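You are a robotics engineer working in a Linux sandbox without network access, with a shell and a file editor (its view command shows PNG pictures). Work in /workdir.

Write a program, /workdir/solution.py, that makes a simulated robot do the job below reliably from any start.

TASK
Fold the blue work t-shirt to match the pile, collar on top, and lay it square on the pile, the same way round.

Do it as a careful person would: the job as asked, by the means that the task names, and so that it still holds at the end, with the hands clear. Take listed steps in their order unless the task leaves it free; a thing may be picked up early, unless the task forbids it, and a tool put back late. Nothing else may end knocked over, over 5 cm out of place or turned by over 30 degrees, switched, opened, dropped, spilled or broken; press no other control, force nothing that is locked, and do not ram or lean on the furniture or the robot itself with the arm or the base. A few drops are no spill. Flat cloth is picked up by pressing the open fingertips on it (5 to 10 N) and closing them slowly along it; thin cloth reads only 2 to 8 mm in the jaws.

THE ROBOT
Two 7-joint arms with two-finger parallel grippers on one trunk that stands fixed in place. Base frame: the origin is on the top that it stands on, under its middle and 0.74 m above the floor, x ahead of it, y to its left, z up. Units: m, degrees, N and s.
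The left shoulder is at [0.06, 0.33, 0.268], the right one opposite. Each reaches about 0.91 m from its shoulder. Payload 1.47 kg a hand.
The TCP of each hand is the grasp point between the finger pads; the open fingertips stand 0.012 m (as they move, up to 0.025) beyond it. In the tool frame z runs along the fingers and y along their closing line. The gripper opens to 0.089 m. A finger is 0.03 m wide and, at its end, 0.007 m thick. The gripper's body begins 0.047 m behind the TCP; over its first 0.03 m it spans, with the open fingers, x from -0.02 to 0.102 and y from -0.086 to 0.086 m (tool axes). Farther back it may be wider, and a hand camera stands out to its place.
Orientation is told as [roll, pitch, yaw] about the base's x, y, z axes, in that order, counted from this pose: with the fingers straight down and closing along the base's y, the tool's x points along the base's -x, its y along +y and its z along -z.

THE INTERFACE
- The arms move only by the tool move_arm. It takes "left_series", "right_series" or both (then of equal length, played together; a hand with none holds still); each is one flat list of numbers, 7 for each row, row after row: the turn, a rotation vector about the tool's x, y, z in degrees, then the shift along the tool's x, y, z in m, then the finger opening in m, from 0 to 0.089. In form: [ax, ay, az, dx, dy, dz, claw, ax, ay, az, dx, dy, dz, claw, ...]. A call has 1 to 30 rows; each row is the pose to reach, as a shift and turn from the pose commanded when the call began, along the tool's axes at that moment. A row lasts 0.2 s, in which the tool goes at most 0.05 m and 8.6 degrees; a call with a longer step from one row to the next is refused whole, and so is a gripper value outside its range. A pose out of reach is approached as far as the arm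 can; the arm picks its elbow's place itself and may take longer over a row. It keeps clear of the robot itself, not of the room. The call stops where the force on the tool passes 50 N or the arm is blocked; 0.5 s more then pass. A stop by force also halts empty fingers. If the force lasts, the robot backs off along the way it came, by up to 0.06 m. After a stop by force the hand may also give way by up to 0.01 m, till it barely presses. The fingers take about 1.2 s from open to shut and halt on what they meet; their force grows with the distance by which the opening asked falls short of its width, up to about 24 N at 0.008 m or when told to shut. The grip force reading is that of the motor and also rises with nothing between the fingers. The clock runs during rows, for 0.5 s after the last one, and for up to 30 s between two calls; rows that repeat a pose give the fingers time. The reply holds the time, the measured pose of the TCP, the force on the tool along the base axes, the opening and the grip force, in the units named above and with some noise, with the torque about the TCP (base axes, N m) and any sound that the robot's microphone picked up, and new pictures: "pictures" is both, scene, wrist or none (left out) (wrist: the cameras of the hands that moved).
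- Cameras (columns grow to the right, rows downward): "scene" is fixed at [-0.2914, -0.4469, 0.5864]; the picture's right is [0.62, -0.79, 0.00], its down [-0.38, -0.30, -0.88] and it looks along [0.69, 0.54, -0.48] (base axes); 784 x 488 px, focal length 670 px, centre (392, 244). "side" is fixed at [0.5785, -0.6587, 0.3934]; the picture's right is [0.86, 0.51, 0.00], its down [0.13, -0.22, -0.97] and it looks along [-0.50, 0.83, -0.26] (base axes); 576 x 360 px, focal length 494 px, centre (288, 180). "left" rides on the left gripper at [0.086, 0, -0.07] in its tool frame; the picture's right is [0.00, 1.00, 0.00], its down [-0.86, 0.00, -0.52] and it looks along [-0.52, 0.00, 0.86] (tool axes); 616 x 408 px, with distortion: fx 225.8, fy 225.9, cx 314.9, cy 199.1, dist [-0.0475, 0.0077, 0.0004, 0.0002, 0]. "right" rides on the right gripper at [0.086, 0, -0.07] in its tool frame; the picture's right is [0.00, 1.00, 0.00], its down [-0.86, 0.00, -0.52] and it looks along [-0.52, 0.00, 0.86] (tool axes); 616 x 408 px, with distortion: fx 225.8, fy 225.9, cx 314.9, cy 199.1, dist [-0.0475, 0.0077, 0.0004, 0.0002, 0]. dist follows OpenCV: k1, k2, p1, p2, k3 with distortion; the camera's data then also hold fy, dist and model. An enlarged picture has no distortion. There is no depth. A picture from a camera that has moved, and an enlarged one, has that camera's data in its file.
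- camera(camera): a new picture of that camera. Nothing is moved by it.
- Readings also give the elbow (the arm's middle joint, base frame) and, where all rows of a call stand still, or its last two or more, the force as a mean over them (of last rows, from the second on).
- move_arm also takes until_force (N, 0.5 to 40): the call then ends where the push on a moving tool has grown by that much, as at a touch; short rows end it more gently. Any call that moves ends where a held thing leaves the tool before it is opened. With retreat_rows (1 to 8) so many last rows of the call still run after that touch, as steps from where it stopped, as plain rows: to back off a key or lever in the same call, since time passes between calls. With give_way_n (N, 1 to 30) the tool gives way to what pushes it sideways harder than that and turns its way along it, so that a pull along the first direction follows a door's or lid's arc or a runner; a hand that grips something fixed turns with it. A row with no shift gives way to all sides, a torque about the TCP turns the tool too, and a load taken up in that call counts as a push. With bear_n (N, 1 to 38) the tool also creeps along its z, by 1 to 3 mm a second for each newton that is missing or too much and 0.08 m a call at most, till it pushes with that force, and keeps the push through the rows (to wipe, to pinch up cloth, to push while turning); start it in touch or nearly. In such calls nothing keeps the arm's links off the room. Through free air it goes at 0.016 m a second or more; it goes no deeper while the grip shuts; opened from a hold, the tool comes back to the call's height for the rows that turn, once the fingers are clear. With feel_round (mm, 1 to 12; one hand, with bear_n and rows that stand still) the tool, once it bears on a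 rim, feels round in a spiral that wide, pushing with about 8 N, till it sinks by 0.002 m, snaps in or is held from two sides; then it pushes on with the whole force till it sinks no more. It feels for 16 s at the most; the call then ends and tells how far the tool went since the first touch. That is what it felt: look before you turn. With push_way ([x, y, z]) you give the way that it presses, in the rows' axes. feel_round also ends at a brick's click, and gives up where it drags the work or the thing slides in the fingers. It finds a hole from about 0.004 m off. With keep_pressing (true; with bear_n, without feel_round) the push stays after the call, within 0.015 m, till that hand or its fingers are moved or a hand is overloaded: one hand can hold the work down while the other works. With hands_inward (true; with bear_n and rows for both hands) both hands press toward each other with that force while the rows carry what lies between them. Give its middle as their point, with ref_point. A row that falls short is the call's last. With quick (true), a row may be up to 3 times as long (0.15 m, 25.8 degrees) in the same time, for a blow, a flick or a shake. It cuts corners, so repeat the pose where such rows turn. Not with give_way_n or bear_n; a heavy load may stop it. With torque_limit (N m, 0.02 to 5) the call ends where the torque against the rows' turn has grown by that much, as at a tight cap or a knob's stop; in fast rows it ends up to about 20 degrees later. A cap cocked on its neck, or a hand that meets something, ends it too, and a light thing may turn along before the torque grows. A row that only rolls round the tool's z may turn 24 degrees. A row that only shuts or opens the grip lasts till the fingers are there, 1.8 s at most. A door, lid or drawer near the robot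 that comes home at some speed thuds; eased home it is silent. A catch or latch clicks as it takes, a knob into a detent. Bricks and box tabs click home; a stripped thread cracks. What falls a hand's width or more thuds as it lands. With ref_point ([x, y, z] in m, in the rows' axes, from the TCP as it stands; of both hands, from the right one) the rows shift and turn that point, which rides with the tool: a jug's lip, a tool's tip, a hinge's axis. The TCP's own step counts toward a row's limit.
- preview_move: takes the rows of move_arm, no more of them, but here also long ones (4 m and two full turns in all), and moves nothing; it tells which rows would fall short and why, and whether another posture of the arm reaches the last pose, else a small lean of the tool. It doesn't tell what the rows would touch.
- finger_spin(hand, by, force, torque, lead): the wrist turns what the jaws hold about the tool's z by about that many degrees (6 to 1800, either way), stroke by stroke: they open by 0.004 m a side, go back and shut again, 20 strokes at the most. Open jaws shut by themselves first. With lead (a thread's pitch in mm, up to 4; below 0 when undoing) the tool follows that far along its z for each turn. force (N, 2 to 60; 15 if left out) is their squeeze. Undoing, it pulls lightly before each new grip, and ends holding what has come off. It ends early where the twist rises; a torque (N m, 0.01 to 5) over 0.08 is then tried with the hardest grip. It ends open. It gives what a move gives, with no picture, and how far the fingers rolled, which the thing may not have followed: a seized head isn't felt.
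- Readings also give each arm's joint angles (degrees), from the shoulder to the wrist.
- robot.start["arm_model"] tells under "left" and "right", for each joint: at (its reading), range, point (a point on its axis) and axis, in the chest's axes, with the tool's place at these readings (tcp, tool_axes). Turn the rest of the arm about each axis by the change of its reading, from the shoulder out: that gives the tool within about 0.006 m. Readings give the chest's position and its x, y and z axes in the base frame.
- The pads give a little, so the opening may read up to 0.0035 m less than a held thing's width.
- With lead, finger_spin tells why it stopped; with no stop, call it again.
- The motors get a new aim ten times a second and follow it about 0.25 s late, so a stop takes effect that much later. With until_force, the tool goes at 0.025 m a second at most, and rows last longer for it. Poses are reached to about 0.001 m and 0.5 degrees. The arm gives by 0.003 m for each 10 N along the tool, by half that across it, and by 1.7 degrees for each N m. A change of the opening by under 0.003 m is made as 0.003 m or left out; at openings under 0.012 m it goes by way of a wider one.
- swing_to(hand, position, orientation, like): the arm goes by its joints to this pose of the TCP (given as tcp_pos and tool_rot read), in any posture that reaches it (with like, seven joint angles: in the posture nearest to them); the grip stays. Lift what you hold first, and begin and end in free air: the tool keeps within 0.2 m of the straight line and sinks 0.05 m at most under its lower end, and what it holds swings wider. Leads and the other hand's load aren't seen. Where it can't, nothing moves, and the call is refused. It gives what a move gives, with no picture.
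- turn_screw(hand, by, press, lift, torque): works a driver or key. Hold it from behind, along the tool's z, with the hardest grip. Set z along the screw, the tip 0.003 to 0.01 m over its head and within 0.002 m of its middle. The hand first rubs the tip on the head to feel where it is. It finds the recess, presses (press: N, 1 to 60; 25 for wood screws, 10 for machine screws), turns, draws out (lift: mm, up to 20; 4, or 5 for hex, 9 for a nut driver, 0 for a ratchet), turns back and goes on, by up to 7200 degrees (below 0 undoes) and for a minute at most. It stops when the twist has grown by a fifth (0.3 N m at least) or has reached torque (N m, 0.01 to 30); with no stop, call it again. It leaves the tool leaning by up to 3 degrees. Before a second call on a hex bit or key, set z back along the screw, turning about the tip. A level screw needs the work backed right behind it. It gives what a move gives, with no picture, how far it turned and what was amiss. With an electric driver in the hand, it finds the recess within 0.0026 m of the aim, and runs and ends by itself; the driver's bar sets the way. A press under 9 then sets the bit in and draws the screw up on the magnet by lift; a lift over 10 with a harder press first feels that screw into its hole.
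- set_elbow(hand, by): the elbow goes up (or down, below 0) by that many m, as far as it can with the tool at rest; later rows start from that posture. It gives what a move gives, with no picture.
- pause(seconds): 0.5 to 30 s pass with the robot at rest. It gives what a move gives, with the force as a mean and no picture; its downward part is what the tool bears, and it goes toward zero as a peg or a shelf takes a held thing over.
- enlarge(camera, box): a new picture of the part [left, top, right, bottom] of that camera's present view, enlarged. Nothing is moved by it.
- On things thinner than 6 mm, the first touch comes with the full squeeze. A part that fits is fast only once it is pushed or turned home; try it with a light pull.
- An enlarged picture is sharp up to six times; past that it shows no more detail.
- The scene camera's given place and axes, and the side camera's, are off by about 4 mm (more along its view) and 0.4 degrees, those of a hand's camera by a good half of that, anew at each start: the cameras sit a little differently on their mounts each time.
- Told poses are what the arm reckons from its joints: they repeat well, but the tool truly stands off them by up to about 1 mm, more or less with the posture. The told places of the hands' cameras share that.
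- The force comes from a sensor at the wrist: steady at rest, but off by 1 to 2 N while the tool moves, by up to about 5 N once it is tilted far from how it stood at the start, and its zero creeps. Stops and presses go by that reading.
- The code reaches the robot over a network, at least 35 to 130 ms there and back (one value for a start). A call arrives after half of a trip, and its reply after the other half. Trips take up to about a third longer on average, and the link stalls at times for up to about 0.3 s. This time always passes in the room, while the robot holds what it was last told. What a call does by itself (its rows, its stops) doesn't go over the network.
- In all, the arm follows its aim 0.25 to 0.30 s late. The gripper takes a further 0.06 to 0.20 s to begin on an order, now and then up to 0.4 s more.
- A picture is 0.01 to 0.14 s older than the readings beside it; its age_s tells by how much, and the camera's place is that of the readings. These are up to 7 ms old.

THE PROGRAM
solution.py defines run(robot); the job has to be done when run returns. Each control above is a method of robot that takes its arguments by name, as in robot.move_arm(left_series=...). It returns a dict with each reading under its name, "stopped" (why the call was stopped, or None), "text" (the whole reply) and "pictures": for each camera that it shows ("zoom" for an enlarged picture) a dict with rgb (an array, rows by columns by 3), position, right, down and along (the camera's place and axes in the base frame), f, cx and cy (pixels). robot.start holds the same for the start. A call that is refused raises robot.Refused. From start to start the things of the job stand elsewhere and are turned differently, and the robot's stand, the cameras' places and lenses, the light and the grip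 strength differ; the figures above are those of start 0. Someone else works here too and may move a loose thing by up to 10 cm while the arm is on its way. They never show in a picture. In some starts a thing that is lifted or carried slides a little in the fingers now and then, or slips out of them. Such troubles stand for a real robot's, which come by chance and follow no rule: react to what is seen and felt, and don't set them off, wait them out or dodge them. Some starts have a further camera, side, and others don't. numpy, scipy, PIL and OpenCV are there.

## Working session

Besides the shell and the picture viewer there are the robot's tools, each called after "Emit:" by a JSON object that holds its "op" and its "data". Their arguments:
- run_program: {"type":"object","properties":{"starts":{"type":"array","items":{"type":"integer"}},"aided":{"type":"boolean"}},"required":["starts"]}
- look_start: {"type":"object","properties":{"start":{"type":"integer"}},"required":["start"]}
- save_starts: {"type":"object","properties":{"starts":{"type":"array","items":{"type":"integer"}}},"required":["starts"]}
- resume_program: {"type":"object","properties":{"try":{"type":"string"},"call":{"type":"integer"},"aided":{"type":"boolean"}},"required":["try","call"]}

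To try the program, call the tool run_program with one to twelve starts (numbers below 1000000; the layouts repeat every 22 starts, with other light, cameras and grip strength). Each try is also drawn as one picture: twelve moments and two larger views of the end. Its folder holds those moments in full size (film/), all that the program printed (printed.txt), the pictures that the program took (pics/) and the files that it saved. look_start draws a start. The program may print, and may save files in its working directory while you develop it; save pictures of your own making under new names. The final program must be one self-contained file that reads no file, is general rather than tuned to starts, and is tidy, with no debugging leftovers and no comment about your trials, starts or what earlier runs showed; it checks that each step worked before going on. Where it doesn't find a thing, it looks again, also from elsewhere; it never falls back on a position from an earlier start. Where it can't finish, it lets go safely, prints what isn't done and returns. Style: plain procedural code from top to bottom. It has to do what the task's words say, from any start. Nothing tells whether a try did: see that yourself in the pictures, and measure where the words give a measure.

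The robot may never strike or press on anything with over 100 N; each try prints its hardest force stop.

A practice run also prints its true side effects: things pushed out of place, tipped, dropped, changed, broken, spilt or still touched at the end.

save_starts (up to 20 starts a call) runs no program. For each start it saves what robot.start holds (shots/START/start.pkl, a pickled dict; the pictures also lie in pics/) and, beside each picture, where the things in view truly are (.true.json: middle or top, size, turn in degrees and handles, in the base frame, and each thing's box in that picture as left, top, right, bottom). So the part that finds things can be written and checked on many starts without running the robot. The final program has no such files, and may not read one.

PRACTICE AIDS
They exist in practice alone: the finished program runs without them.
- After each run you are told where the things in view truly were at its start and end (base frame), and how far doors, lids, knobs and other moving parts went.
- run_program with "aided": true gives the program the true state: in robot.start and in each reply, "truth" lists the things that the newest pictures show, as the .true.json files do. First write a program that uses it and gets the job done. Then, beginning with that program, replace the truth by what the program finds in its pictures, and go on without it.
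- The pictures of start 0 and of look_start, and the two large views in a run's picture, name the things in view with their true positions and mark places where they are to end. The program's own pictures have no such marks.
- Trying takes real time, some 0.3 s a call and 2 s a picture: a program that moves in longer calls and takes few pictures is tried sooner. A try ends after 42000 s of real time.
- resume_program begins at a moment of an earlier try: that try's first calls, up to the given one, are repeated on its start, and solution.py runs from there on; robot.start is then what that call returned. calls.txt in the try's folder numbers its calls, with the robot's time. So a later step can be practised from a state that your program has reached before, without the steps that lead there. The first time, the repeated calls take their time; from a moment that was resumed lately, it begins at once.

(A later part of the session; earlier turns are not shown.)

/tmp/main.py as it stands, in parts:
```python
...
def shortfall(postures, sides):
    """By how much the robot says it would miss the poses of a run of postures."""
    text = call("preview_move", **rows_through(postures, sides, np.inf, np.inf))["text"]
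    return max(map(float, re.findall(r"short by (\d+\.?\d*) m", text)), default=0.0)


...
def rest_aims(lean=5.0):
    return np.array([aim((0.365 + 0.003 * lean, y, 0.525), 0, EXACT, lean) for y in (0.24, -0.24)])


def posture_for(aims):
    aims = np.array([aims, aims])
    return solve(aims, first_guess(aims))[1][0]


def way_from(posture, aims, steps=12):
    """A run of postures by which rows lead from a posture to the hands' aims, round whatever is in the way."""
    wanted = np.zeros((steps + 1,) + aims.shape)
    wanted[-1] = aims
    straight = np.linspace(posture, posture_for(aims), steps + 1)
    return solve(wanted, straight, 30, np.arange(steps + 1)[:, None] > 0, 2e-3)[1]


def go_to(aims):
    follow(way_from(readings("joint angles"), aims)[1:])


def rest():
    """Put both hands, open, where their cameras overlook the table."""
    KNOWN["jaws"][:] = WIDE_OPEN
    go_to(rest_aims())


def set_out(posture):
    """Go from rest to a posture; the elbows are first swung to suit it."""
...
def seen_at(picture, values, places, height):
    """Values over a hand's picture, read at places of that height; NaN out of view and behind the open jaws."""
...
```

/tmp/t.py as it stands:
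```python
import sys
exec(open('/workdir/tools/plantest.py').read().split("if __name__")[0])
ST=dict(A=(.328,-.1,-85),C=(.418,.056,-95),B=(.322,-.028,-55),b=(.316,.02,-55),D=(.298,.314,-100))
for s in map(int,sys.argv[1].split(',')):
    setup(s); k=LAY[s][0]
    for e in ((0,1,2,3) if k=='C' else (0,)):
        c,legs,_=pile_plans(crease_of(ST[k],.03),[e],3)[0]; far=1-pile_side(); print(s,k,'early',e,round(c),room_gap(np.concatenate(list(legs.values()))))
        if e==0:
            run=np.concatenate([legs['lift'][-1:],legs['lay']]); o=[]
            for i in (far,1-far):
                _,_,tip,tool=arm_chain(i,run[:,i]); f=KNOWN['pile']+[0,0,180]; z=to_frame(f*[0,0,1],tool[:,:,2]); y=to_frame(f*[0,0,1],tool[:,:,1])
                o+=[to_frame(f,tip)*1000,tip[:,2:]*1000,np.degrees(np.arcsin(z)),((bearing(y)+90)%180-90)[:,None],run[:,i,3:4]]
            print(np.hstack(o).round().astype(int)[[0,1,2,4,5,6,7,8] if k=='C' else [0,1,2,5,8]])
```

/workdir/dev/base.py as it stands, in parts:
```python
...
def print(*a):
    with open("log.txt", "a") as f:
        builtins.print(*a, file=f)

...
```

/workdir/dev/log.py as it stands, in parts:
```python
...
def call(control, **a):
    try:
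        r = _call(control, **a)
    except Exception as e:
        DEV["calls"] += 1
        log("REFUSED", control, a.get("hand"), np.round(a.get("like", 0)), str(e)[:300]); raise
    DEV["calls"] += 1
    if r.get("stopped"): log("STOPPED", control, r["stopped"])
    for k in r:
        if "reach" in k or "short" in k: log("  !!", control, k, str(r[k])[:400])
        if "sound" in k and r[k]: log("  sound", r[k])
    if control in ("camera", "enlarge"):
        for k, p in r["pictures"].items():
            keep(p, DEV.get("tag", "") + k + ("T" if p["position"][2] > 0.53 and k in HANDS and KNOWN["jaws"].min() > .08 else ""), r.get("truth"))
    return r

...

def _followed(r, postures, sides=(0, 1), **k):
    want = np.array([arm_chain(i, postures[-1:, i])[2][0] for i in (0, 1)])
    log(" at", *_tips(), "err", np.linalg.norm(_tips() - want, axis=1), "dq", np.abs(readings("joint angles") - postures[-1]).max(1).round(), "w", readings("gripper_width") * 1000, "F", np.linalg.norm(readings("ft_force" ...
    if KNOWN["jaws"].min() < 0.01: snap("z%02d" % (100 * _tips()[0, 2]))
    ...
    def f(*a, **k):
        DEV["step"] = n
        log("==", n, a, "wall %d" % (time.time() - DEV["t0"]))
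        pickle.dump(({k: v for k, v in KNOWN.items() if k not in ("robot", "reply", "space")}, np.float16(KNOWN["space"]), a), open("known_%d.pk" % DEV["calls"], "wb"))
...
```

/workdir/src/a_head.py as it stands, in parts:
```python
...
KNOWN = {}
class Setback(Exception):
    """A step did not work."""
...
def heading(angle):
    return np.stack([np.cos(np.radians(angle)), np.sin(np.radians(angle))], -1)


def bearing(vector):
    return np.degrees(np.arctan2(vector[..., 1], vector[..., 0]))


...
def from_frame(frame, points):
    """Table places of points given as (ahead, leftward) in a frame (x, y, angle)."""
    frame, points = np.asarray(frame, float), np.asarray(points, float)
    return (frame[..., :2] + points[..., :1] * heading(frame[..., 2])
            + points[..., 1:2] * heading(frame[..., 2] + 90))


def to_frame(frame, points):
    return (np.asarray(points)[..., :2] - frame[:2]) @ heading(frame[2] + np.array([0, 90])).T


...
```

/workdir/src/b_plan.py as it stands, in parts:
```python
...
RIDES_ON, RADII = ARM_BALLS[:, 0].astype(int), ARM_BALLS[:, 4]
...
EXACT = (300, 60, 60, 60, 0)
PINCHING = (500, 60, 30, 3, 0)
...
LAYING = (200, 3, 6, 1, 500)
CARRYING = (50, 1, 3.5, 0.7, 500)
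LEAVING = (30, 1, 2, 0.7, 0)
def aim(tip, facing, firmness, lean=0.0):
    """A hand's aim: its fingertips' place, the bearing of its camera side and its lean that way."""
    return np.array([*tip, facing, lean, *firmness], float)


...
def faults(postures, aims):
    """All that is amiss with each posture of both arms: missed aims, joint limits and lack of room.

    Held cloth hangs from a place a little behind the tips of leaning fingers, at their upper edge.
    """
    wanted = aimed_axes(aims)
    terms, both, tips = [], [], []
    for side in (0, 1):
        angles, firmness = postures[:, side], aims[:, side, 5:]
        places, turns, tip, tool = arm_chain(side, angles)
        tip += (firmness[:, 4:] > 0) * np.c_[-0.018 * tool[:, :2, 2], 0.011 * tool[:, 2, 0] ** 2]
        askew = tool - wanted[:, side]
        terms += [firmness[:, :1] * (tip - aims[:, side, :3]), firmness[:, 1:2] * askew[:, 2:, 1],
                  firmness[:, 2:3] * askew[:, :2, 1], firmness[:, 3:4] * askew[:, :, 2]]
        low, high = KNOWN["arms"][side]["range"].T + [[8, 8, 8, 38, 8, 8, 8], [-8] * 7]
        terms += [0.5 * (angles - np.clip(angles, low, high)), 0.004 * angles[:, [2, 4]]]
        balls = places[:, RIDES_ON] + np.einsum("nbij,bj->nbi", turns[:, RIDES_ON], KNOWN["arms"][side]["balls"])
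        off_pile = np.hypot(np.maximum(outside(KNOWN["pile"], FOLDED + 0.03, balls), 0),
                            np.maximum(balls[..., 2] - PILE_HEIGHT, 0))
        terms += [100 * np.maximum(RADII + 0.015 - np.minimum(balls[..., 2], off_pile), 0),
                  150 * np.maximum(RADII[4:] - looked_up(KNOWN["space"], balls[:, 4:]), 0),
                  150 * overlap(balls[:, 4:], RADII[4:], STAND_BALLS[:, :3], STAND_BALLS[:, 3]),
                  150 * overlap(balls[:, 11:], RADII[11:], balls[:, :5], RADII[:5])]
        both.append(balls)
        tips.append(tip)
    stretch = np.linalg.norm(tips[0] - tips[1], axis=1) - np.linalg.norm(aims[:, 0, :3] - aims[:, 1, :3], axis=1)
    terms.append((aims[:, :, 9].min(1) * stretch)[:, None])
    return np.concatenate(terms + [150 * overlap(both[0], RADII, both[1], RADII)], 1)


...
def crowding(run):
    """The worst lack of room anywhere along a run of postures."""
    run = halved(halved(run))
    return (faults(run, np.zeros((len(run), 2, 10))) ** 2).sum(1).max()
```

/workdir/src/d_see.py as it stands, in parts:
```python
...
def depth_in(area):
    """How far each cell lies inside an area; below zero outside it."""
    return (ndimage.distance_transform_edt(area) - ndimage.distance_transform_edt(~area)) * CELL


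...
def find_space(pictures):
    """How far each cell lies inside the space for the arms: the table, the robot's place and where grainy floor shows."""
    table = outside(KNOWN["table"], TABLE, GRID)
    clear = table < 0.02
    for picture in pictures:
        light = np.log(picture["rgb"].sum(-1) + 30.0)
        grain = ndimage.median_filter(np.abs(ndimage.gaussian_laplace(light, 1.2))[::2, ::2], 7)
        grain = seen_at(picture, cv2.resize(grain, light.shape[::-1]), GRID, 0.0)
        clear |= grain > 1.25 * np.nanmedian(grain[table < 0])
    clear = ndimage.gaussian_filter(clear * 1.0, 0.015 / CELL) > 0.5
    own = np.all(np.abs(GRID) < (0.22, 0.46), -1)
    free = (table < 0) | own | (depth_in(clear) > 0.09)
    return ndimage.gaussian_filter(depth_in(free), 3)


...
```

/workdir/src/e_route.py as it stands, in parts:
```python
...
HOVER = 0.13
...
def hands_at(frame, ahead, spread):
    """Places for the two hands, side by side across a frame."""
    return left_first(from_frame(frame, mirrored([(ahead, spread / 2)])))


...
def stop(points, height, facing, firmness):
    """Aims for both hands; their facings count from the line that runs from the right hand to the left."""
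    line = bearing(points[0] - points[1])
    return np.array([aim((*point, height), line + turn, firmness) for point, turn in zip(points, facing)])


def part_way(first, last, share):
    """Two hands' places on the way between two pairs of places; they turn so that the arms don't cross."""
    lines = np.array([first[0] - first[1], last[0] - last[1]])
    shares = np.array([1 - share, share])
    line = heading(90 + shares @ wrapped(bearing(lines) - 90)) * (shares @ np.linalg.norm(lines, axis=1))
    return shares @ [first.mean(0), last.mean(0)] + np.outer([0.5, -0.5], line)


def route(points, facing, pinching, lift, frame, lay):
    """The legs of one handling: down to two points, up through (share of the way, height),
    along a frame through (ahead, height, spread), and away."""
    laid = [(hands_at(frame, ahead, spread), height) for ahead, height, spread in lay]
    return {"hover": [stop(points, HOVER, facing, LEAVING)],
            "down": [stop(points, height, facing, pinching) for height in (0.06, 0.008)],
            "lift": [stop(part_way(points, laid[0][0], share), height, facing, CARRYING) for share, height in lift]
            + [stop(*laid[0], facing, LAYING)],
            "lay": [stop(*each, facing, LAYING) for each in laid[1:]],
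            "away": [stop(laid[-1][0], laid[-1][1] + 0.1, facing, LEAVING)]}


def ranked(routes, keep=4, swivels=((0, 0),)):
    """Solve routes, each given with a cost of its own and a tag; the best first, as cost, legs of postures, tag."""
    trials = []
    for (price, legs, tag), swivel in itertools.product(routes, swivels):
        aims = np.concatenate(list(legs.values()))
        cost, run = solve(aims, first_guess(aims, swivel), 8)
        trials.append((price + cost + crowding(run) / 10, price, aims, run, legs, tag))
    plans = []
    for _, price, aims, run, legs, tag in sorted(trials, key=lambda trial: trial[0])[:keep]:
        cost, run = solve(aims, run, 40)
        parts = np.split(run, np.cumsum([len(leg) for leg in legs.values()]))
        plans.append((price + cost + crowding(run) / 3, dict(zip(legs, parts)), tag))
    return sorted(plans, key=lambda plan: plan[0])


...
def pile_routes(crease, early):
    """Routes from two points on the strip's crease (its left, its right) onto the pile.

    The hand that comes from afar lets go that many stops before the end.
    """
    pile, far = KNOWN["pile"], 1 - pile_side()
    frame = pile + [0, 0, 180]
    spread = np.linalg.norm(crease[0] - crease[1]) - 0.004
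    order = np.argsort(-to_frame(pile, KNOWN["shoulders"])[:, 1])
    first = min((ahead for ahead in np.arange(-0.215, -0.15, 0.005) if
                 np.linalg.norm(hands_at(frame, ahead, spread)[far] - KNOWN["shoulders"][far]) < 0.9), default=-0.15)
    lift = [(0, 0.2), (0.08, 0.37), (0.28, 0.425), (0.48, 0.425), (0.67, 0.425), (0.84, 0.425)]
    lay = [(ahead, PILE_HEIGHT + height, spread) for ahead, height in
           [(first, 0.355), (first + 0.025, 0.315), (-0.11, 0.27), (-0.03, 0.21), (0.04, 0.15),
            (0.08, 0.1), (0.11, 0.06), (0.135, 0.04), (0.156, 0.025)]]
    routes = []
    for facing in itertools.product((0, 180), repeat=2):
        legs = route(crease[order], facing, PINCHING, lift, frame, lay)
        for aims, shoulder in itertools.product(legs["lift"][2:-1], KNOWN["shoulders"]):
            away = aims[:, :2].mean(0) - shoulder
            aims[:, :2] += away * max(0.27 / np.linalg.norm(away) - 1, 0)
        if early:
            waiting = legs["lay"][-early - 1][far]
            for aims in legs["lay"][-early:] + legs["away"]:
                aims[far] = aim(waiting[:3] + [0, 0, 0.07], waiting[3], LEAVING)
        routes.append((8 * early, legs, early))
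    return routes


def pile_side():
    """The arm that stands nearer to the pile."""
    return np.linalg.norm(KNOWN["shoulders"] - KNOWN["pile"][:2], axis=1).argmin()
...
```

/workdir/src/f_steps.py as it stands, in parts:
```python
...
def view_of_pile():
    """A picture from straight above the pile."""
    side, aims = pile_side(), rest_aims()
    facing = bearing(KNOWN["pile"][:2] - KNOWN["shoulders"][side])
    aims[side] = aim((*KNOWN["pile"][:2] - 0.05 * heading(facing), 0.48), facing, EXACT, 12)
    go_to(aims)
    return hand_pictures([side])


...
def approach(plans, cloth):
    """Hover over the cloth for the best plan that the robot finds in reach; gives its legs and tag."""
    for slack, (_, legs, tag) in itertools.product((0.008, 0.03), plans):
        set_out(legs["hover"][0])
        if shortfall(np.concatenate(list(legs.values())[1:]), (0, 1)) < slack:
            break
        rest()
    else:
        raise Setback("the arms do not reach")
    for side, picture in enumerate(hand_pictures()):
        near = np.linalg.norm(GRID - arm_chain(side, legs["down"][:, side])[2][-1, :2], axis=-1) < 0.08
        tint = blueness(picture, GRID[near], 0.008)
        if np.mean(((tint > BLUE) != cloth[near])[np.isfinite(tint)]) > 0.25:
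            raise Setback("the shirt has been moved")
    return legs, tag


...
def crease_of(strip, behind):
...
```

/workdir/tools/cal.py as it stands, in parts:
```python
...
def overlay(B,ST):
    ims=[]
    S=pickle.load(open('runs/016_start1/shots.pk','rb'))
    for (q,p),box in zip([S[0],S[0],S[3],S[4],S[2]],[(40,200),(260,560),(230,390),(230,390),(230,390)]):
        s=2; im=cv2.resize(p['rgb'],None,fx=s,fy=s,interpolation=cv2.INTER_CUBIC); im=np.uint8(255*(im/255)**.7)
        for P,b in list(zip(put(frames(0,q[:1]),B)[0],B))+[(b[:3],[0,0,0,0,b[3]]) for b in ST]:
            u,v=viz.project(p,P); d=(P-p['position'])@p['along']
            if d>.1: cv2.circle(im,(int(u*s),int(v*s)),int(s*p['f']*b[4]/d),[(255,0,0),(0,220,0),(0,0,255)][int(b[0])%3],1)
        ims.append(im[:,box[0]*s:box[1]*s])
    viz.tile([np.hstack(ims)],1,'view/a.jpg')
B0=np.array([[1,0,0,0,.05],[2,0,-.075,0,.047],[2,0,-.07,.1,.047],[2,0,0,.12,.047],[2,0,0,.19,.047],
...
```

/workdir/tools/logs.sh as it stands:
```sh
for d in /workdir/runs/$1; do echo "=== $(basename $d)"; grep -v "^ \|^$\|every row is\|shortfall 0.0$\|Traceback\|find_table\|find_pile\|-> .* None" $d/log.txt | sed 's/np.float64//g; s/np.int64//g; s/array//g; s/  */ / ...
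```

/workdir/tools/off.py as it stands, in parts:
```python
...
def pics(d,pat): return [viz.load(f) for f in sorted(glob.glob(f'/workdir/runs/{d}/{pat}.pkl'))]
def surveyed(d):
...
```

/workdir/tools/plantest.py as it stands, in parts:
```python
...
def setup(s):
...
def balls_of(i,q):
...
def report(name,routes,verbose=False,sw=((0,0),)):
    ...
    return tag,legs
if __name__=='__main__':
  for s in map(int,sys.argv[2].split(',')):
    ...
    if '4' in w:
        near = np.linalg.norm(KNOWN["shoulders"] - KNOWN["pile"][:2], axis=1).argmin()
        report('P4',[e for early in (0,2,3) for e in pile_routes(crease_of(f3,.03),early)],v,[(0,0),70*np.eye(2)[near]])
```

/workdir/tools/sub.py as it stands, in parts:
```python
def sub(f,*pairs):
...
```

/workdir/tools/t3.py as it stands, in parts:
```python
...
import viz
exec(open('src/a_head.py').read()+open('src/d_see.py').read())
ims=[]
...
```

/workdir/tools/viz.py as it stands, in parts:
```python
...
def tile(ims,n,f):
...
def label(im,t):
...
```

Emit:
{"op": "run_program", "data": {"starts": [50,46,60,45,27,52], "aided": true}}

```text
start 50: the program ran to its end; ended at 46 s after 19 calls; force stops 0; side effects: work tee is still touched; picture: runs/019_start50/film.png
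truly, at the start (base frame, m): blue work t-shirt middle [0.207, -0.007, 0.019], its own corners (two of the hem, then the upper outer ends) [[0.198, -0.244, 0.002], [0.221, 0.219, 0.001], [0.162, 0.295, 0.017], [0.202, -0.311, 0.015]], the middle of its top edge [0.122, 0.013, 0.03], 30% lying open
truly, at the end (base frame, m): blue work t-shirt middle [0.207, -0.008, 0.019], its own corners (two of the hem, then the upper outer ends) [[0.198, -0.244, 0.002], [0.221, 0.219, 0.001], [0.161, 0.295, 0.016], [0.201, -0.313, 0.012]], the middle of its top edge [0.122, 0.013, 0.03], 30% lying open; folded work t-shirt middle [0.183, -0.565, 0.029], turned 85.0 degrees; folded work t-shirt middle [0.192, -0.576, 0.049], turned 84.0 degrees; folded work t-shirt middle [0.177, -0.567, 0.009], turned 83.0 degrees

start 46: the program ran to its end; ended at 54 s after 19 calls; force stops 0; side effects: work tee is still touched; picture: runs/019_start46/film.png
truly, at the start (base frame, m): blue work t-shirt middle [0.234, -0.008, 0.019], its own corners (two of the hem, then the upper outer ends) [[0.213, 0.228, 0.002], [0.253, -0.237, 0.002], [0.309, -0.301, 0.017], [0.197, 0.288, 0.016]], the middle of its top edge [0.345, -0.014, 0.011], 30% lying open
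truly, at the end (base frame, m): blue work t-shirt middle [0.234, -0.007, 0.019], its own corners (two of the hem, then the upper outer ends) [[0.213, 0.228, 0.002], [0.253, -0.237, 0.002], [0.309, -0.3, 0.015], [0.203, 0.291, 0.01]], the middle of its top edge [0.345, -0.014, 0.011], 30% lying open; folded work t-shirt middle [0.235, 0.564, 0.029], turned -94.0 degrees; folded work t-shirt middle [0.225, 0.575, 0.049], turned -95.0 degrees; folded work t-shirt middle [0.24, 0.566, 0.009], turned -97.0 degrees

start 60: the program ran to its end; ended at 169 s after 51 calls; force stops 0; side effects: none; picture: runs/019_start60/film.png
truly, at the start (base frame, m): blue work t-shirt middle [0.152, -0.049, 0.02], its own corners (two of the hem, then the upper outer ends) [[0.238, -0.27, 0.002], [0.073, 0.162, 0.002], [-0.023, 0.212, 0.017], [0.254, -0.347, 0.016]], the middle of its top edge [0.134, -0.036, 0.041], 28% lying open; folded work t-shirt middle [0.528, -0.394, 0.049], turned 124.0 degrees; folded work t-shirt middle [0.514, -0.391, 0.029], turned 125.0 degrees; folded work t-shirt middle [0.515, -0.401, 0.009], turned 123.0 degrees
truly, at the end (base frame, m): blue work t-shirt middle [0.152, -0.049, 0.02], its own corners (two of the hem, then the upper outer ends) [[0.238, -0.27, 0.002], [0.073, 0.162, 0.002], [-0.023, 0.212, 0.017], [0.254, -0.347, 0.016]], the middle of its top edge [0.134, -0.036, 0.041], 28% lying open

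start 45: the program ran to its end; ended at 51 s after 19 calls; force stops 0; side effects: work tee is still touched; picture: runs/019_start45/film.png
truly, at the start (base frame, m): blue work t-shirt middle [0.218, 0.029, 0.022], its own corners (two of the hem, then the upper outer ends) [[0.403, -0.119, 0.002], [0.044, 0.171, 0.002], [-0.056, 0.157, 0.02], [0.461, -0.167, 0.009]], the middle of its top edge [0.208, 0.021, 0.047], 28% lying open; folded work t-shirt middle [0.596, -0.427, 0.049], turned 127.0 degrees; folded work t-shirt middle [0.58, -0.424, 0.029], turned 129.0 degrees; folded work t-shirt middle [0.58, -0.432, 0.009], turned 126.0 degrees
truly, at the end (base frame, m): blue work t-shirt middle [0.218, 0.028, 0.021], its own corners (two of the hem, then the upper outer ends) [[0.403, -0.119, 0.002], [0.044, 0.171, 0.002], [-0.055, 0.155, 0.009], [0.461, -0.166, 0.008]], the middle of its top edge [0.208, 0.021, 0.047], 28% lying open; folded work t-shirt middle [0.58, -0.424, 0.029], turned 129.0 degrees; folded work t-shirt middle [0.596, -0.427, 0.049], turned 127.0 degrees; folded work t-shirt middle [0.58, -0.432, 0.009], turned 126.0 degrees

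start 27: the program ran to its end; ended at 49 s after 18 calls; force stops 0; side effects: work tee is still touched; picture: runs/019_start27/film.png
truly, at the start (base frame, m): blue work t-shirt middle [0.28, 0.023, 0.019], its own corners (two of the hem, then the upper outer ends) [[0.471, -0.121, 0.002], [0.089, 0.144, 0.002], [0.005, 0.136, 0.01], [0.536, -0.15, 0.01]], the middle of its top edge [0.206, -0.06, 0.002], 31% lying open; folded work t-shirt middle [0.547, -0.457, 0.049], turned 142.0 degrees
truly, at the end (base frame, m): blue work t-shirt middle [0.28, 0.023, 0.018], its own corners (two of the hem, then the upper outer ends) [[0.47, -0.121, 0.002], [0.089, 0.144, 0.002], [0.005, 0.136, 0.006], [0.536, -0.151, 0.009]], the middle of its top edge [0.206, -0.06, 0.002], 31% lying open; folded work t-shirt middle [0.542, -0.464, 0.029], turned 143.0 degrees; folded work t-shirt middle [0.547, -0.457, 0.049], turned 142.0 degrees; folded work t-shirt middle [0.543, -0.473, 0.009], turned 141.0 degrees

start 52: the program ran to its end; ended at 21 s after 8 calls; force stops 0; side effects: none; picture: runs/019_start52/film.png
truly, at the start (base frame, m): blue work t-shirt middle [0.283, 0.324, 0.018], its own corners (two of the hem, then the upper outer ends) [[0.195, 0.105, 0.002], [0.36, 0.537, 0.002], [0.333, 0.622, 0.02], [0.182, 0.035, 0.015]], the middle of its top edge [0.196, 0.368, 0.018], 31% lying open; folded work t-shirt middle [0.351, -0.26, 0.049], turned 98.0 degrees; folded work t-shirt middle [0.342, -0.261, 0.029], turned 99.0 degrees; folded work t-shirt middle [0.337, -0.27, 0.009], turned 96.0 degrees
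truly, at the end (base frame, m): blue work t-shirt middle [0.283, 0.324, 0.018], its own corners (two of the hem, then the upper outer ends) [[0.195, 0.105, 0.002], [0.36, 0.537, 0.002], [0.333, 0.622, 0.02], [0.182, 0.035, 0.015]], the middle of its top edge [0.196, 0.368, 0.018], 31% lying open
```

```bash
cd /workdir && bash tools/logs.sh '019*' '\] at |survey|far_ends|->|hem_corners' | cut -c1-170; python3 tools/tops.py '019*' .003
```

```text
=== 019_start27
[9 22] find_print [ .59 -.399 -127.948]
[10 26] == open_hem (180,) wall 36
[12 26] plans 9 8.5s [21, 27, 27, 35] ((180, -90), ([ .43 , .008, 210. ]))
TypeError: _followed() takes from 2 to 3 positional arguments but 4 were given
[18 49] END wall 88
=== 019_start45
[9 22] find_print [ .649 -.382 -142.87 ]
[10 26] == open_hem (180,) wall 37
[12 26] plans 9 7.8s [22, 22, 26, 27] ((0, -90), ([ .442, .05 , 220. ]))
TypeError: _followed() takes from 2 to 3 positional arguments but 4 were given
[19 51] END wall 94
=== 019_start46
[9 22] find_print [ .153 .584 -5.576]
[10 26] == open_hem (0,) wall 32
[12 26] plans 18 13.3s [16, 16, 17, 17] ((180, 0), ([ .232, -.136, 25. ]))
TypeError: _followed() takes from 2 to 3 positional arguments but 4 were given
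[19 54] END wall 92
=== 019_start50
[9 22] find_print [ .262 -.587 174.188]
[10 26] == open_hem (180,) wall 37
[12 26] plans 9 7.9s [23, 23, 28, 30] ((-90, -90), ([ .424, .104, 180. ]))
TypeError: _followed() takes from 2 to 3 positional arguments but 4 were given
[19 46] END wall 87
=== 019_start52
[8 21] STOPPED move_arm stopped in row 12 (right hand): the arm was blocked (forearm on something outside); the commanded pose is now the measured one
<run_path>.Setback: a move was stopped: stopped in row 12 (right hand): the arm was blocked (forearm on something outside); the commanded pose is now the measured one
[8 21] END wall 30
=== 019_start60
[9 22] find_print [ .584 -.353 -146.162]
[10 26] == open_hem (180,) wall 36
[12 26] plans 9 8.3s [45, 48, 49, 50] ((180, -90), ([ .394, .092, 225. ]))
[16 47] !! preview_move left hand would fall short row 4, 5, 6, 7, 8, 9 (row 4: the arm would meet the robot's body; short by .073 m and 5.0 degrees; another posture of t
[16 47] shortfall .073
[21 62] !! preview_move left hand would fall short row 3, 4, 5, 6, 7, 8, 9 (row 3: the arm would meet the robot's body; short by .009 m and 1.0 degrees; another posture o
[21 62] shortfall .009
[21 62] way crowded 83
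[26 81] !! preview_move left hand would fall short row 4, 5, 6, 7, 8, 9 (row 4: the arm would meet the robot's body; short by .073 m and 6.0 degrees; another posture of t
[26 81] shortfall .073
[31 98] !! preview_move left hand would fall short row 4, 5, 6, 7, 8, 9 (row 4: the arm would meet the robot's body; short by .073 m and 5.0 degrees; another posture of t
[31 98] shortfall .073
[35 113] !! preview_move left hand would fall short row 4, 5, 6, 7, 8, 9 (row 4: the arm would meet the robot's body; short by .075 m and 6.0 degrees; another posture of 
[35 113] shortfall .075
[40 128] !! preview_move left hand would fall short row 3, 4, 5, 6, 7, 8, 9 (row 3: the arm would meet the robot's body; short by .065 m and 6.0 degrees; another posture 
[40 128] shortfall .065
[45 146] !! preview_move left hand would fall short row 4, 5, 6, 7, 8, 9 (row 4: the arm would meet the robot's body; short by .073 m and 5.0 degrees; another posture of 
[45 146] shortfall .073
[50 163] !! preview_move left hand would fall short row 4, 5, 6, 7, 8, 9 (row 4: the arm would meet the robot's body; short by .075 m and 6.0 degrees; another posture of 
[50 163] shortfall .075
<run_path>.Setback: the arms do not reach
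[51 169] END wall 175
```

View /workdir/view/b.jpg

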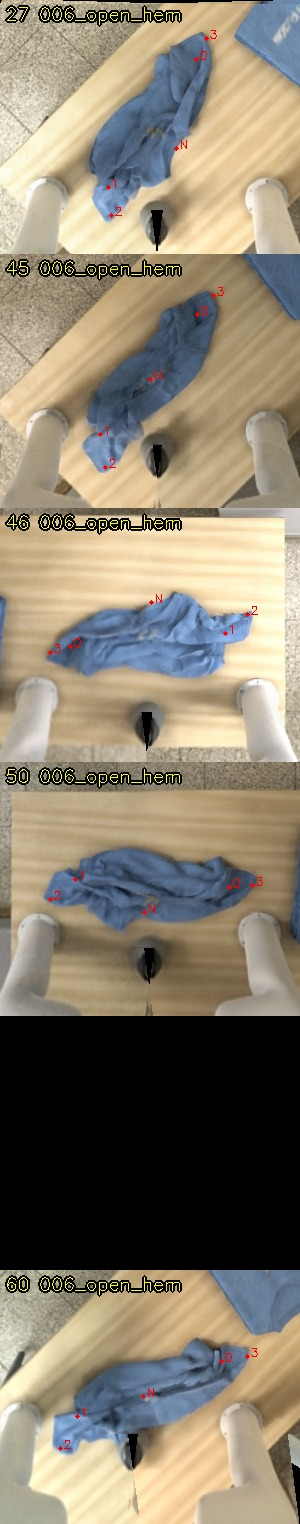

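```bash
cd /workdir && sed -i 's/def _followed(r, postures, sides=(0, 1), \*\*k)/def _followed(r, postures, sides=(0, 1), *a, **k)/; s/if r.get("stopped"): log("STOPPED", control, r\["stopped"\])/if r.get("stopped"): log("STOPPED", control, r["stopped"], *readings("joint angles").round())/' dev/log.py; grep -h "find_table" runs/01[89]*/log.txt | cut -c1-70; cat > /tmp/t2.py <<'E'
exec(open('/workdir/tools/plantest.py').read().split("if __name__")[0])
ims=[]
for d in ('019_start52','019_start50','019_start46','019_start45'):
    P=surveyed(d); T=KNOWN['table']
    if '52' in d:
        side,aims=1,rest_aims(); facing = bearing(KNOWN["pile"][:2] - KNOWN["shoulders"][side])
        aims[side] = aim((*KNOWN["pile"][:2] - 0.05 * heading(facing), 0.48), facing, EXACT, 12)
        w=way_from(posture_for(rest_aims(30)),aims); b=balls_of(1,w[:,1])
        print(w[-1,1].round(),crowding(w),'min y',(b[...,1]-RADII).min(1),'min x',(b[...,0]-RADII).min(1))
    su=np.sign(to_frame(T,KNOWN['pile'][:2])[0]); P+=pics(d,'s005*')
    p=max(P,key=lambda p:su*to_frame(T,p['position'])[0])
    U=np.stack(np.meshgrid(np.arange(.8,.45,-.0015)*su,np.arange(-1.1,1.1,.0015),indexing='ij'),-1); W=from_frame(T,U)
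    for h in (-.74,):
        im=np.nan_to_num(np.dstack([seen_at(p,p['rgb'][...,k]*1.,W,h) for k in range(3)])); im=np.uint8(255*(im/255)**.6).copy()
        for u in (.6,.62,.64,.66): r=int((.8-u)/.0015); im[r,::12]=(255,0,0); cv2.putText(im,str(u),(730,r+4),0,.35,(255,0,0))
        ims.append(viz.label(im,d))
viz.tile(ims,1,'view/a.jpg')
E
python3 /tmp/t2.py
```

```text
[7 11]   find_table (array([  0.302,  -0.166, 134.5  ]), np.float64(0.
[7 11]   find_table (array([ 0.265,  0.19 , 90.   ]), np.float64(0.561
[7 11]   find_table (array([ 0.135, -0.185, 90.   ]), np.float64(0.547
[7 11]   find_table (array([ 0.235,  0.115, 90.   ]), np.float64(0.544
[7 11]   find_table (array([  0.3 ,  -0.17, 135.  ]), np.float64(0.753
[7 11]   find_table (array([  0.238,  -0.166, 134.5  ]), np.float64(0.
[7 12]   find_table (array([  0.296,  -0.173, 135.   ]), np.float64(0.
[7 12]   find_table (array([  0.299,  -0.17 , 134.5  ]), np.float64(0.
[7 12]   find_table (array([ 0.26 ,  0.185, 90.   ]), np.float64(0.524
[7 12]   find_table (array([ 0.14, -0.19, 90.  ]), np.float64(0.521660
[7 11]   find_table (array([ 0.235,  0.11 , 90.   ]), np.float64(0.578
[7 12]   find_table (array([  0.224,  -0.173, 134.5  ]), np.float64(0.
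[  6. -42.   3. 108.   3. 102.  -4.] 0.2165076200402389 min y [-0.471 -0.468 -0.468 -0.47  -0.473 -0.478 -0.491 -0.492 -0.483 -0.478 -0.475 -0.473 -0.472] min x [-0.104 -0.089 -0.076 -0.069 -0.069 -0.083 -0.099 -0.115 -0.128 -0.134 -0.139 -0.143 -0.16 ]
```

View /workdir/view/a.jpg

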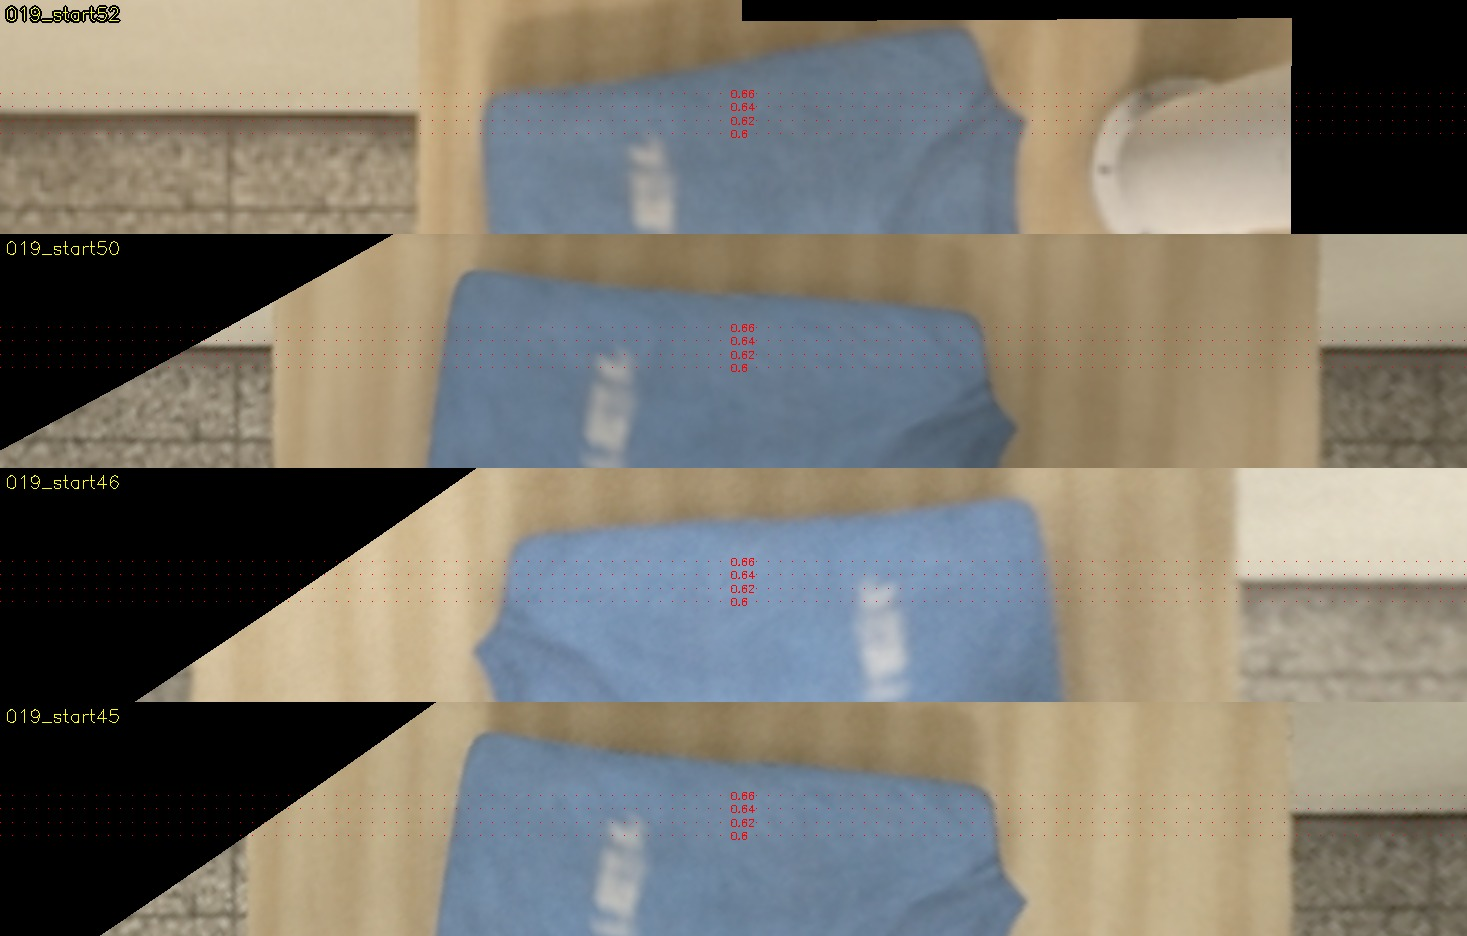

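```bash
cd /workdir && python3 - <<'E'
exec(open('/workdir/tools/off.py').read())
from PIL import Image
P=pics('019_start52','s00[12]*'); f=np.array(Image.open('runs/019_start52/film.png').convert('RGB'))
ims=[p['rgb'] for p in P]+[f[600:,:640],f[600:,640:]]
viz.tile([np.uint8(255*(i/255)**.7) for i in ims],2,'view/a.jpg')
E
```

```text
(no output)
```

View /workdir/view/a.jpg

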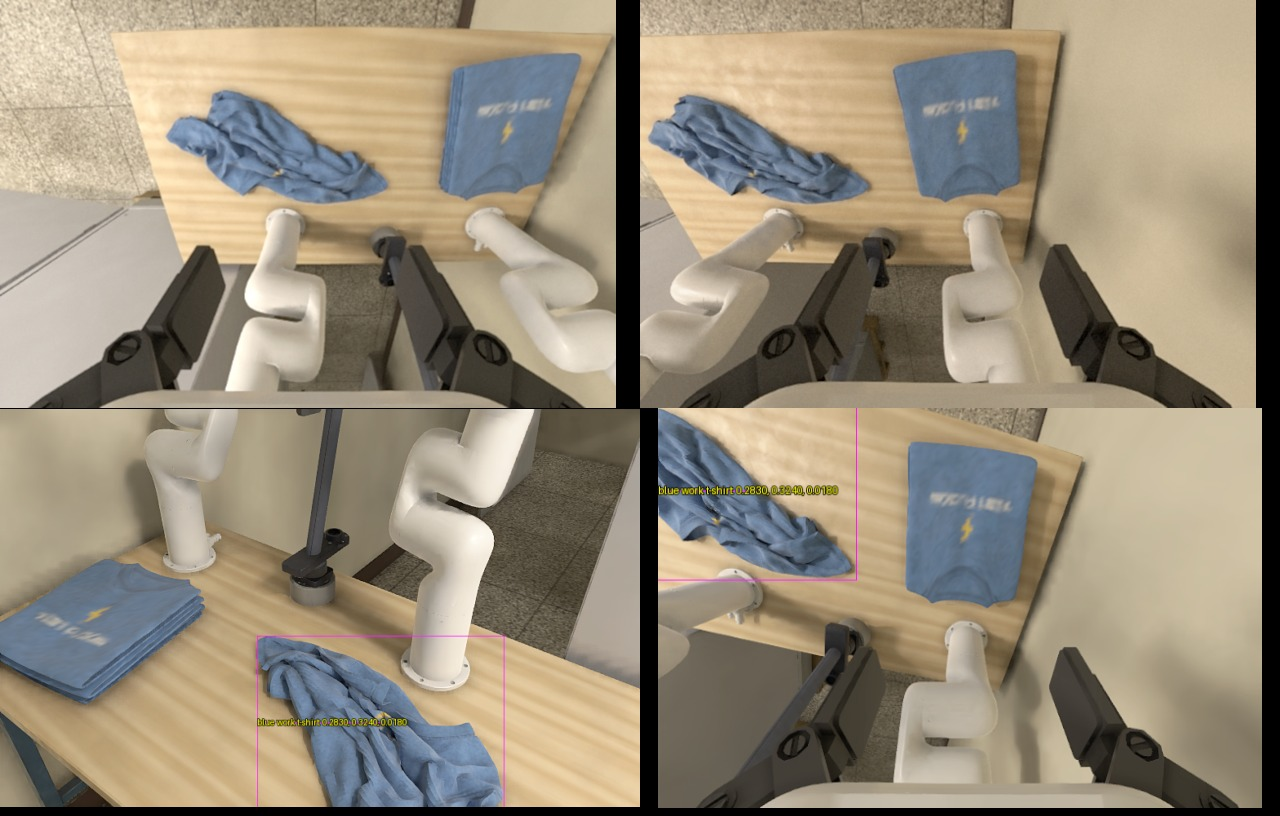

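```bash
cd /workdir; python3 - <<'E'
exec(open('tools/sub.py').read())
sub('b_plan.py','150 * np.maximum(RADII[4:] - looked_up','170 * np.maximum(RADII[4:] + 0.02 - looked_up')
sub('d_see.py','(0.22, 0.46)','(0.24, 0.48)','depth_in(clear) > 0.09','depth_in(clear) > 0.075')
sub('e_route.py',('def route(','def ranked'),'''def route(points, facing, pinching, lift, frame, lay, berth=0.22):
    """The legs of one handling: down to two points, up through (share of the way, height),
    along a frame through (ahead, height, spread), and away. On the way up the hands give the shoulders a berth."""
    laid = [(hands_at(frame, ahead, spread), height) for ahead, height, spread in lay]
    lifted = [(part_way(points, laid[0][0], share), height) for share, height in lift]
    for (pair, height), shoulder in itertools.product(lifted, KNOWN["shoulders"]):
        away = min(np.linspace(*pair, 9) - shoulder, key=np.linalg.norm)
        pair += away * max(berth / np.linalg.norm(away) - 1, 0) * min(height / 0.3, 1)
    return {"hover": [stop(points, HOVER, facing, LEAVING)],
            "down": [stop(points, height, facing, pinching) for height in (0.06, 0.008)],
            "lift": [stop(*each, facing, CARRYING) for each in lifted] + [stop(*laid[0], facing, LAYING)],
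            "lay": [stop(*each, facing, LAYING) for each in laid[1:]],
            "away": [stop(laid[-1][0], laid[-1][1] + 0.1, facing, LEAVING)]}


''',('''        legs = route(crease[order], facing, PINCHING, lift, frame, lay)''','''        if early:'''),'''        legs = route(crease[order], facing, PINCHING, lift, frame, lay, 0.2)
''')
sub('f_steps.py',('    facing = bearing(KNOWN["pile"][:2] -','    go_to(aims)'),'''    way = KNOWN["pile"][:2] - KNOWN["shoulders"][side]
    place = KNOWN["shoulders"][side] + max(np.linalg.norm(way) - 0.06, 0.3) * heading(bearing(way))
    aims[side] = aim((*place, 0.5), bearing(way), EXACT)
''',('    for slack, (_, legs, tag) in','    for side, picture in enumerate'),'''    plans = [(0.008, legs, tag) for _, legs, tag in plans]
    while plans:
        slack, legs, tag = plans.pop(0)
        set_out(legs["hover"][0])
        short = shortfall(np.concatenate(list(legs.values())[1:]), (0, 1))
        if short < slack:
            break
        if short < 0.03:
            plans.append((0.03, legs, tag))
        rest()
    else:
        raise Setback("the arms do not reach")
''')
E
bash tools/build.sh
(python3 /tmp/t.py 7,0,3 > /tmp/a.txt; python3 tools/plantest.py 123 8 >> /tmp/a.txt & python3 tools/plantest.py 1 1,16,6 > /tmp/b.txt; python3 /tmp/t.py 10,16 >> /tmp/b.txt; wait); cat /tmp/a.txt /tmp/b.txt | sed 's/np.float64//g; s/array//g; s/\b0\././g' | cut -c1-220; timeout 250 python3 tools/fake.py 3 | tail -3
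```

```text
956 /tmp/main.py
7 C early 0 100 ((.043), (.257), 'body', (.024), 'arms', (.013))
[[-200   71  403   -7  -81   -8   34 -199  -93  412    1  -30    0  101]
 [-175   69  365   -2  -72   -2   35 -174  -90  374    2  -13    0   98]
 [-110   71  323    0  -55    0   35 -110  -83  330   -1   11    0   98]
 [  41   76  207    2  -34    1   35   46  -90  209   20  -12    3  138]
 [  86   77  158   21  -33    8   36   87  -94  157   23  -26    7  157]
 [ 119   77  117   37  -33   12   35  112  -92  119    7  -23    1  164]
 [ 145   77   96   42  -33   17   35  137  -90   99    9  -14    1  159]
 [ 166   77   82   45  -32   21   35  159  -89   85   12  -14    0  160]]
7 C early 1 91 ((.039), (.261), 'body', (.035), 'arms', (.007))
7 C early 2 45 ((.039), (.253), 'body', (.047), 'arms', (.013))
7 C early 3 42 ((.038), (.253), 'body', (.068), 'arms', (.014))
0 A early 0 104 ((.037), (.155), 'body', (.065), 'arms', (.007))
[[-216   72  410   -6  -48   -2   35 -222  -88  415  -23   -5   -6  109]
 [-189   72  372   -3  -44    0   35 -198  -90  375  -26   -9   -8  121]
 [-109   75  329    1  -41    6   35 -115  -88  330  -17   -8   -2  124]
 [  82   71  152    8  -58    5   57   80  -90  159   -1  -14    0  142]
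 [ 159   75   79   17  -53   13   34  156  -89   84   -1  -20    0  143]]
3 D early 0 41 ((.044), (.05), 'body', (.051), 'arms', (.011))
[[-216   80  414   -2  -21    0   97 -217  -87  415   -8   -3   -1  121]
 [-190   81  374   -1  -16    0   98 -192  -87  375   -8   -4   -1  129]
 [-110   82  329   -1  -13    0   98 -110  -86  330   -2   -1    0  136]
 [  80   84  160    0   -6    0   91   80  -86  160    0   -1    0  138]
 [ 156   84   85    0   -7    0   83  159  -88   85   12   -6    2  140]]
8 ('D', .35, -.26, 99)
  P1 n=18 10.8s [8, 8, 8, 9] price 2 ((-90, 0), ([  .46 ,   .248, 170.   ])) fac [-90.   .] lean [-2, -4] err .012 room .043 .134 body .058 arms .078 
       ways (3, .027, .135, 'body', .097, 'arms', .089) (3, .028, .143, 'body', .13, 'arms', .078)
  P2 n=12 4.7s [11, 12, 13, 13] price 2 [ .142  .326 -5.   ] fac [135. 135.] lean [2, 3] err .016 room .094 .055 body .063 arms .141 
       ways (0, .05, .153, 'body', .173, 'arms', .244) (0, .043, .153, 'body', .167, 'arms', .2)
   strips ([.298, .332, 100.0], 2, 104) ([.298, .314, -100.0], 1, 57) ([.298, .314, 80.0], 1, 137) ([.298, .332, -80.0], 2, 241)
  P3 n=32 9.4s [64, 64, 75, 75] price 58 [   .298    .314 -100.   ] fac [. .] lean [-4, -2] err .006 room .053 .091 body .073 arms .02 
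       ways (2, .03, .154, 'body', .081, 'arms', .026) (3, .028, .153, 'body', .173, 'arms', .248)
1 ('B', .596, -.427, 127)
  P1 n=9 7.2s [26, 29, 29, 33] price 9 ((180, -90), ([  .442,   .05 , 220.   ])) fac [-180.  -90.] lean [-16, -3] err .015 room .312 .234 body .014 arms .18 Llean@1:4 Llean@1:2
       ways (3, .426, .229, 'body', .019, 'arms', .126) (4, .389, .231, 'body', .089, 'arms', .169)
16 ('b', .528, -.394, 124)
  P1 n=9 7.0s [38, 39, 44, 47] price 24 ((0, -90), ([  .4  ,   .092, 225.   ])) fac [  . -90.] lean [19, -14] err .014 room .259 .19 body .025 arms .224 Llean@2:2 Rlean@2:1
       ways (0, .375, .19, 'body', .017, 'arms', .168) (0, .362, .298, 'body', .017, 'arms', .151)
6 ('A', .192, -.576, 84)
  P1 n=9 7.3s [25, 29, 29, 31] price 11 ((-90, -90), ([  .424,   .11 , 180.   ])) fac [-90. -90.] lean [-27, -21] err .011 room .277 .02 body .051 arms .287 Llean@2:4 Rlean@2:3
       ways (0, .277, .06, 'body', .053, 'arms', .35) (0, .288, .024, 'body', .07, 'arms', .288)
10 A early 0 150 ((.047), (.152), 'body', (.046), 'arms', (-.008))
[[-222   75  410  -28  -41  -10   35 -220  -88  415  -16   -7   -1  111]
 [-196   75  371  -20  -39   -5   35 -194  -88  375  -13   -6   -3  118]
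 [-114   76  332  -16  -36   11   35 -114  -89  330  -12  -11   -4  131]
 [  81   75  156    3  -38    5   59   80  -87  160    0   -5    0  146]
 [ 159   74   80    8  -44    5   57  156  -87   85   -1   -5    0  144]]
16 b early 0 8 ((.039), (.276), 'body', (.087), 'arms', (.018))
[[-215   73  409   -1  -45    0   35 -215  -91  414    0  -16    0  107]
 [-190   75  371   -1  -39    0   35 -191  -91  374   -2  -16    0  113]
 [-110   77  327    0  -31    0   35 -110  -89  330    0  -10    0  109]
 [  80   81  159    0  -17    0   35   80  -86  160    0   -1    0   93]
 [ 156   81   84    1  -17    0   35  156  -87   85    1   -4    0   82]]

[82 0] END wall 55
```

```bash
cd /workdir && sed -i 's/(0.24, 0.48)/(0.22, 0.48)/' src/d_see.py; cat > /tmp/t3.py <<'E'
import sys
exec(open('/workdir/tools/plantest.py').read().split("if __name__")[0])
for s in map(int,sys.argv[1].split(',')):
    setup(s)
    for sw in (50,70,95):
        print(s,sw); report('P4',pile_routes(crease_of((.328,-.1,-85),.03),0),False,[sw*np.eye(2)[pile_side()]])
E
(python3 /tmp/t3.py 0 > /tmp/a.txt & python3 /tmp/t3.py 10 > /tmp/b.txt; wait); cat /tmp/a.txt /tmp/b.txt | sed 's/np.float64//g; s/array//g; s/\b0\././g' | cut -c1-250
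```

```text
0 50
  P4 n=4 7.5s [309, 330, 359, 371] price 0 0 fac [-180. -180.] lean [11, 2] err .016 room .036 .169 body .033 arms -.08 Rtwist@7:11 Llean@17:5 Ltwist@8:5 Rlevel@10:5 Rtwist@7:4
       ways (1, .272, .195, 'body', .135, 'arms', .011) (0, .04, .179, 'body', .13, 'arms', .089)
0 70
  P4 n=4 5.4s [132, 136, 323, 331] price 0 0 fac [   . -180.] lean [4, 0] err .018 room .038 .14 body .066 arms -.021 Ltwist@7:7 Llean@15:6 Rtwist@7:6 Ltwist@17:6 Llevel@9:5
       ways (0, .274, .17, 'body', .11, 'arms', .016) (0, .04, .176, 'body', .134, 'arms', .088)
0 95
  P4 n=4 5.8s [37, 45, 47, 65] price 0 0 fac [-180.    .] lean [-8, 27] err .016 room .038 .159 body .028 arms .009 Llean@17:5 Rlean@2:4 Rlevel@9:2 Rreg@17:1 Rreg@2:1
       ways (10, .292, .173, 'body', .158, 'arms', .017) (0, .058, .178, 'body', .078, 'arms', .058)
10 50
  P4 n=4 7.2s [144, 147, 382, 422] price 0 0 fac [-180. -180.] lean [19, 2] err .013 room .035 .169 body .017 arms -.032 Llevel@9:7 Rlevel@10:7 Ltwist@7:6 Rtwist@6:6 Ltwist@9:4
       ways (0, .272, .194, 'body', .129, 'arms', .015) (0, .047, .175, 'body', .131, 'arms', .075)
10 70
  P4 n=4 5.5s [125, 138, 231, 246] price 0 0 fac [-180.    .] lean [-12, 21] err .015 room .038 .168 body .048 arms -.013 Llevel@9:7 Ltwist@7:6 Rlean@1:4 Ltwist@9:4 Rlevel@9:4
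       ways (1, .334, .189, 'body', .157, 'arms', .015) (0, .103, .173, 'body', .121, 'arms', .032)
10 95
  P4 n=4 5.6s [57, 103, 106, 108] price 0 0 fac [-180. -180.] lean [0, -4] err .016 room .037 .155 body .018 arms .017 Rlim6@9:7 Rtip@9:7 Rlevel@9:4 Llean@9:4 Redge5@9:2
       ways (14, .271, .169, 'body', .151, 'arms', .018) (0, .054, .173, 'body', .078, 'arms', .067)
```

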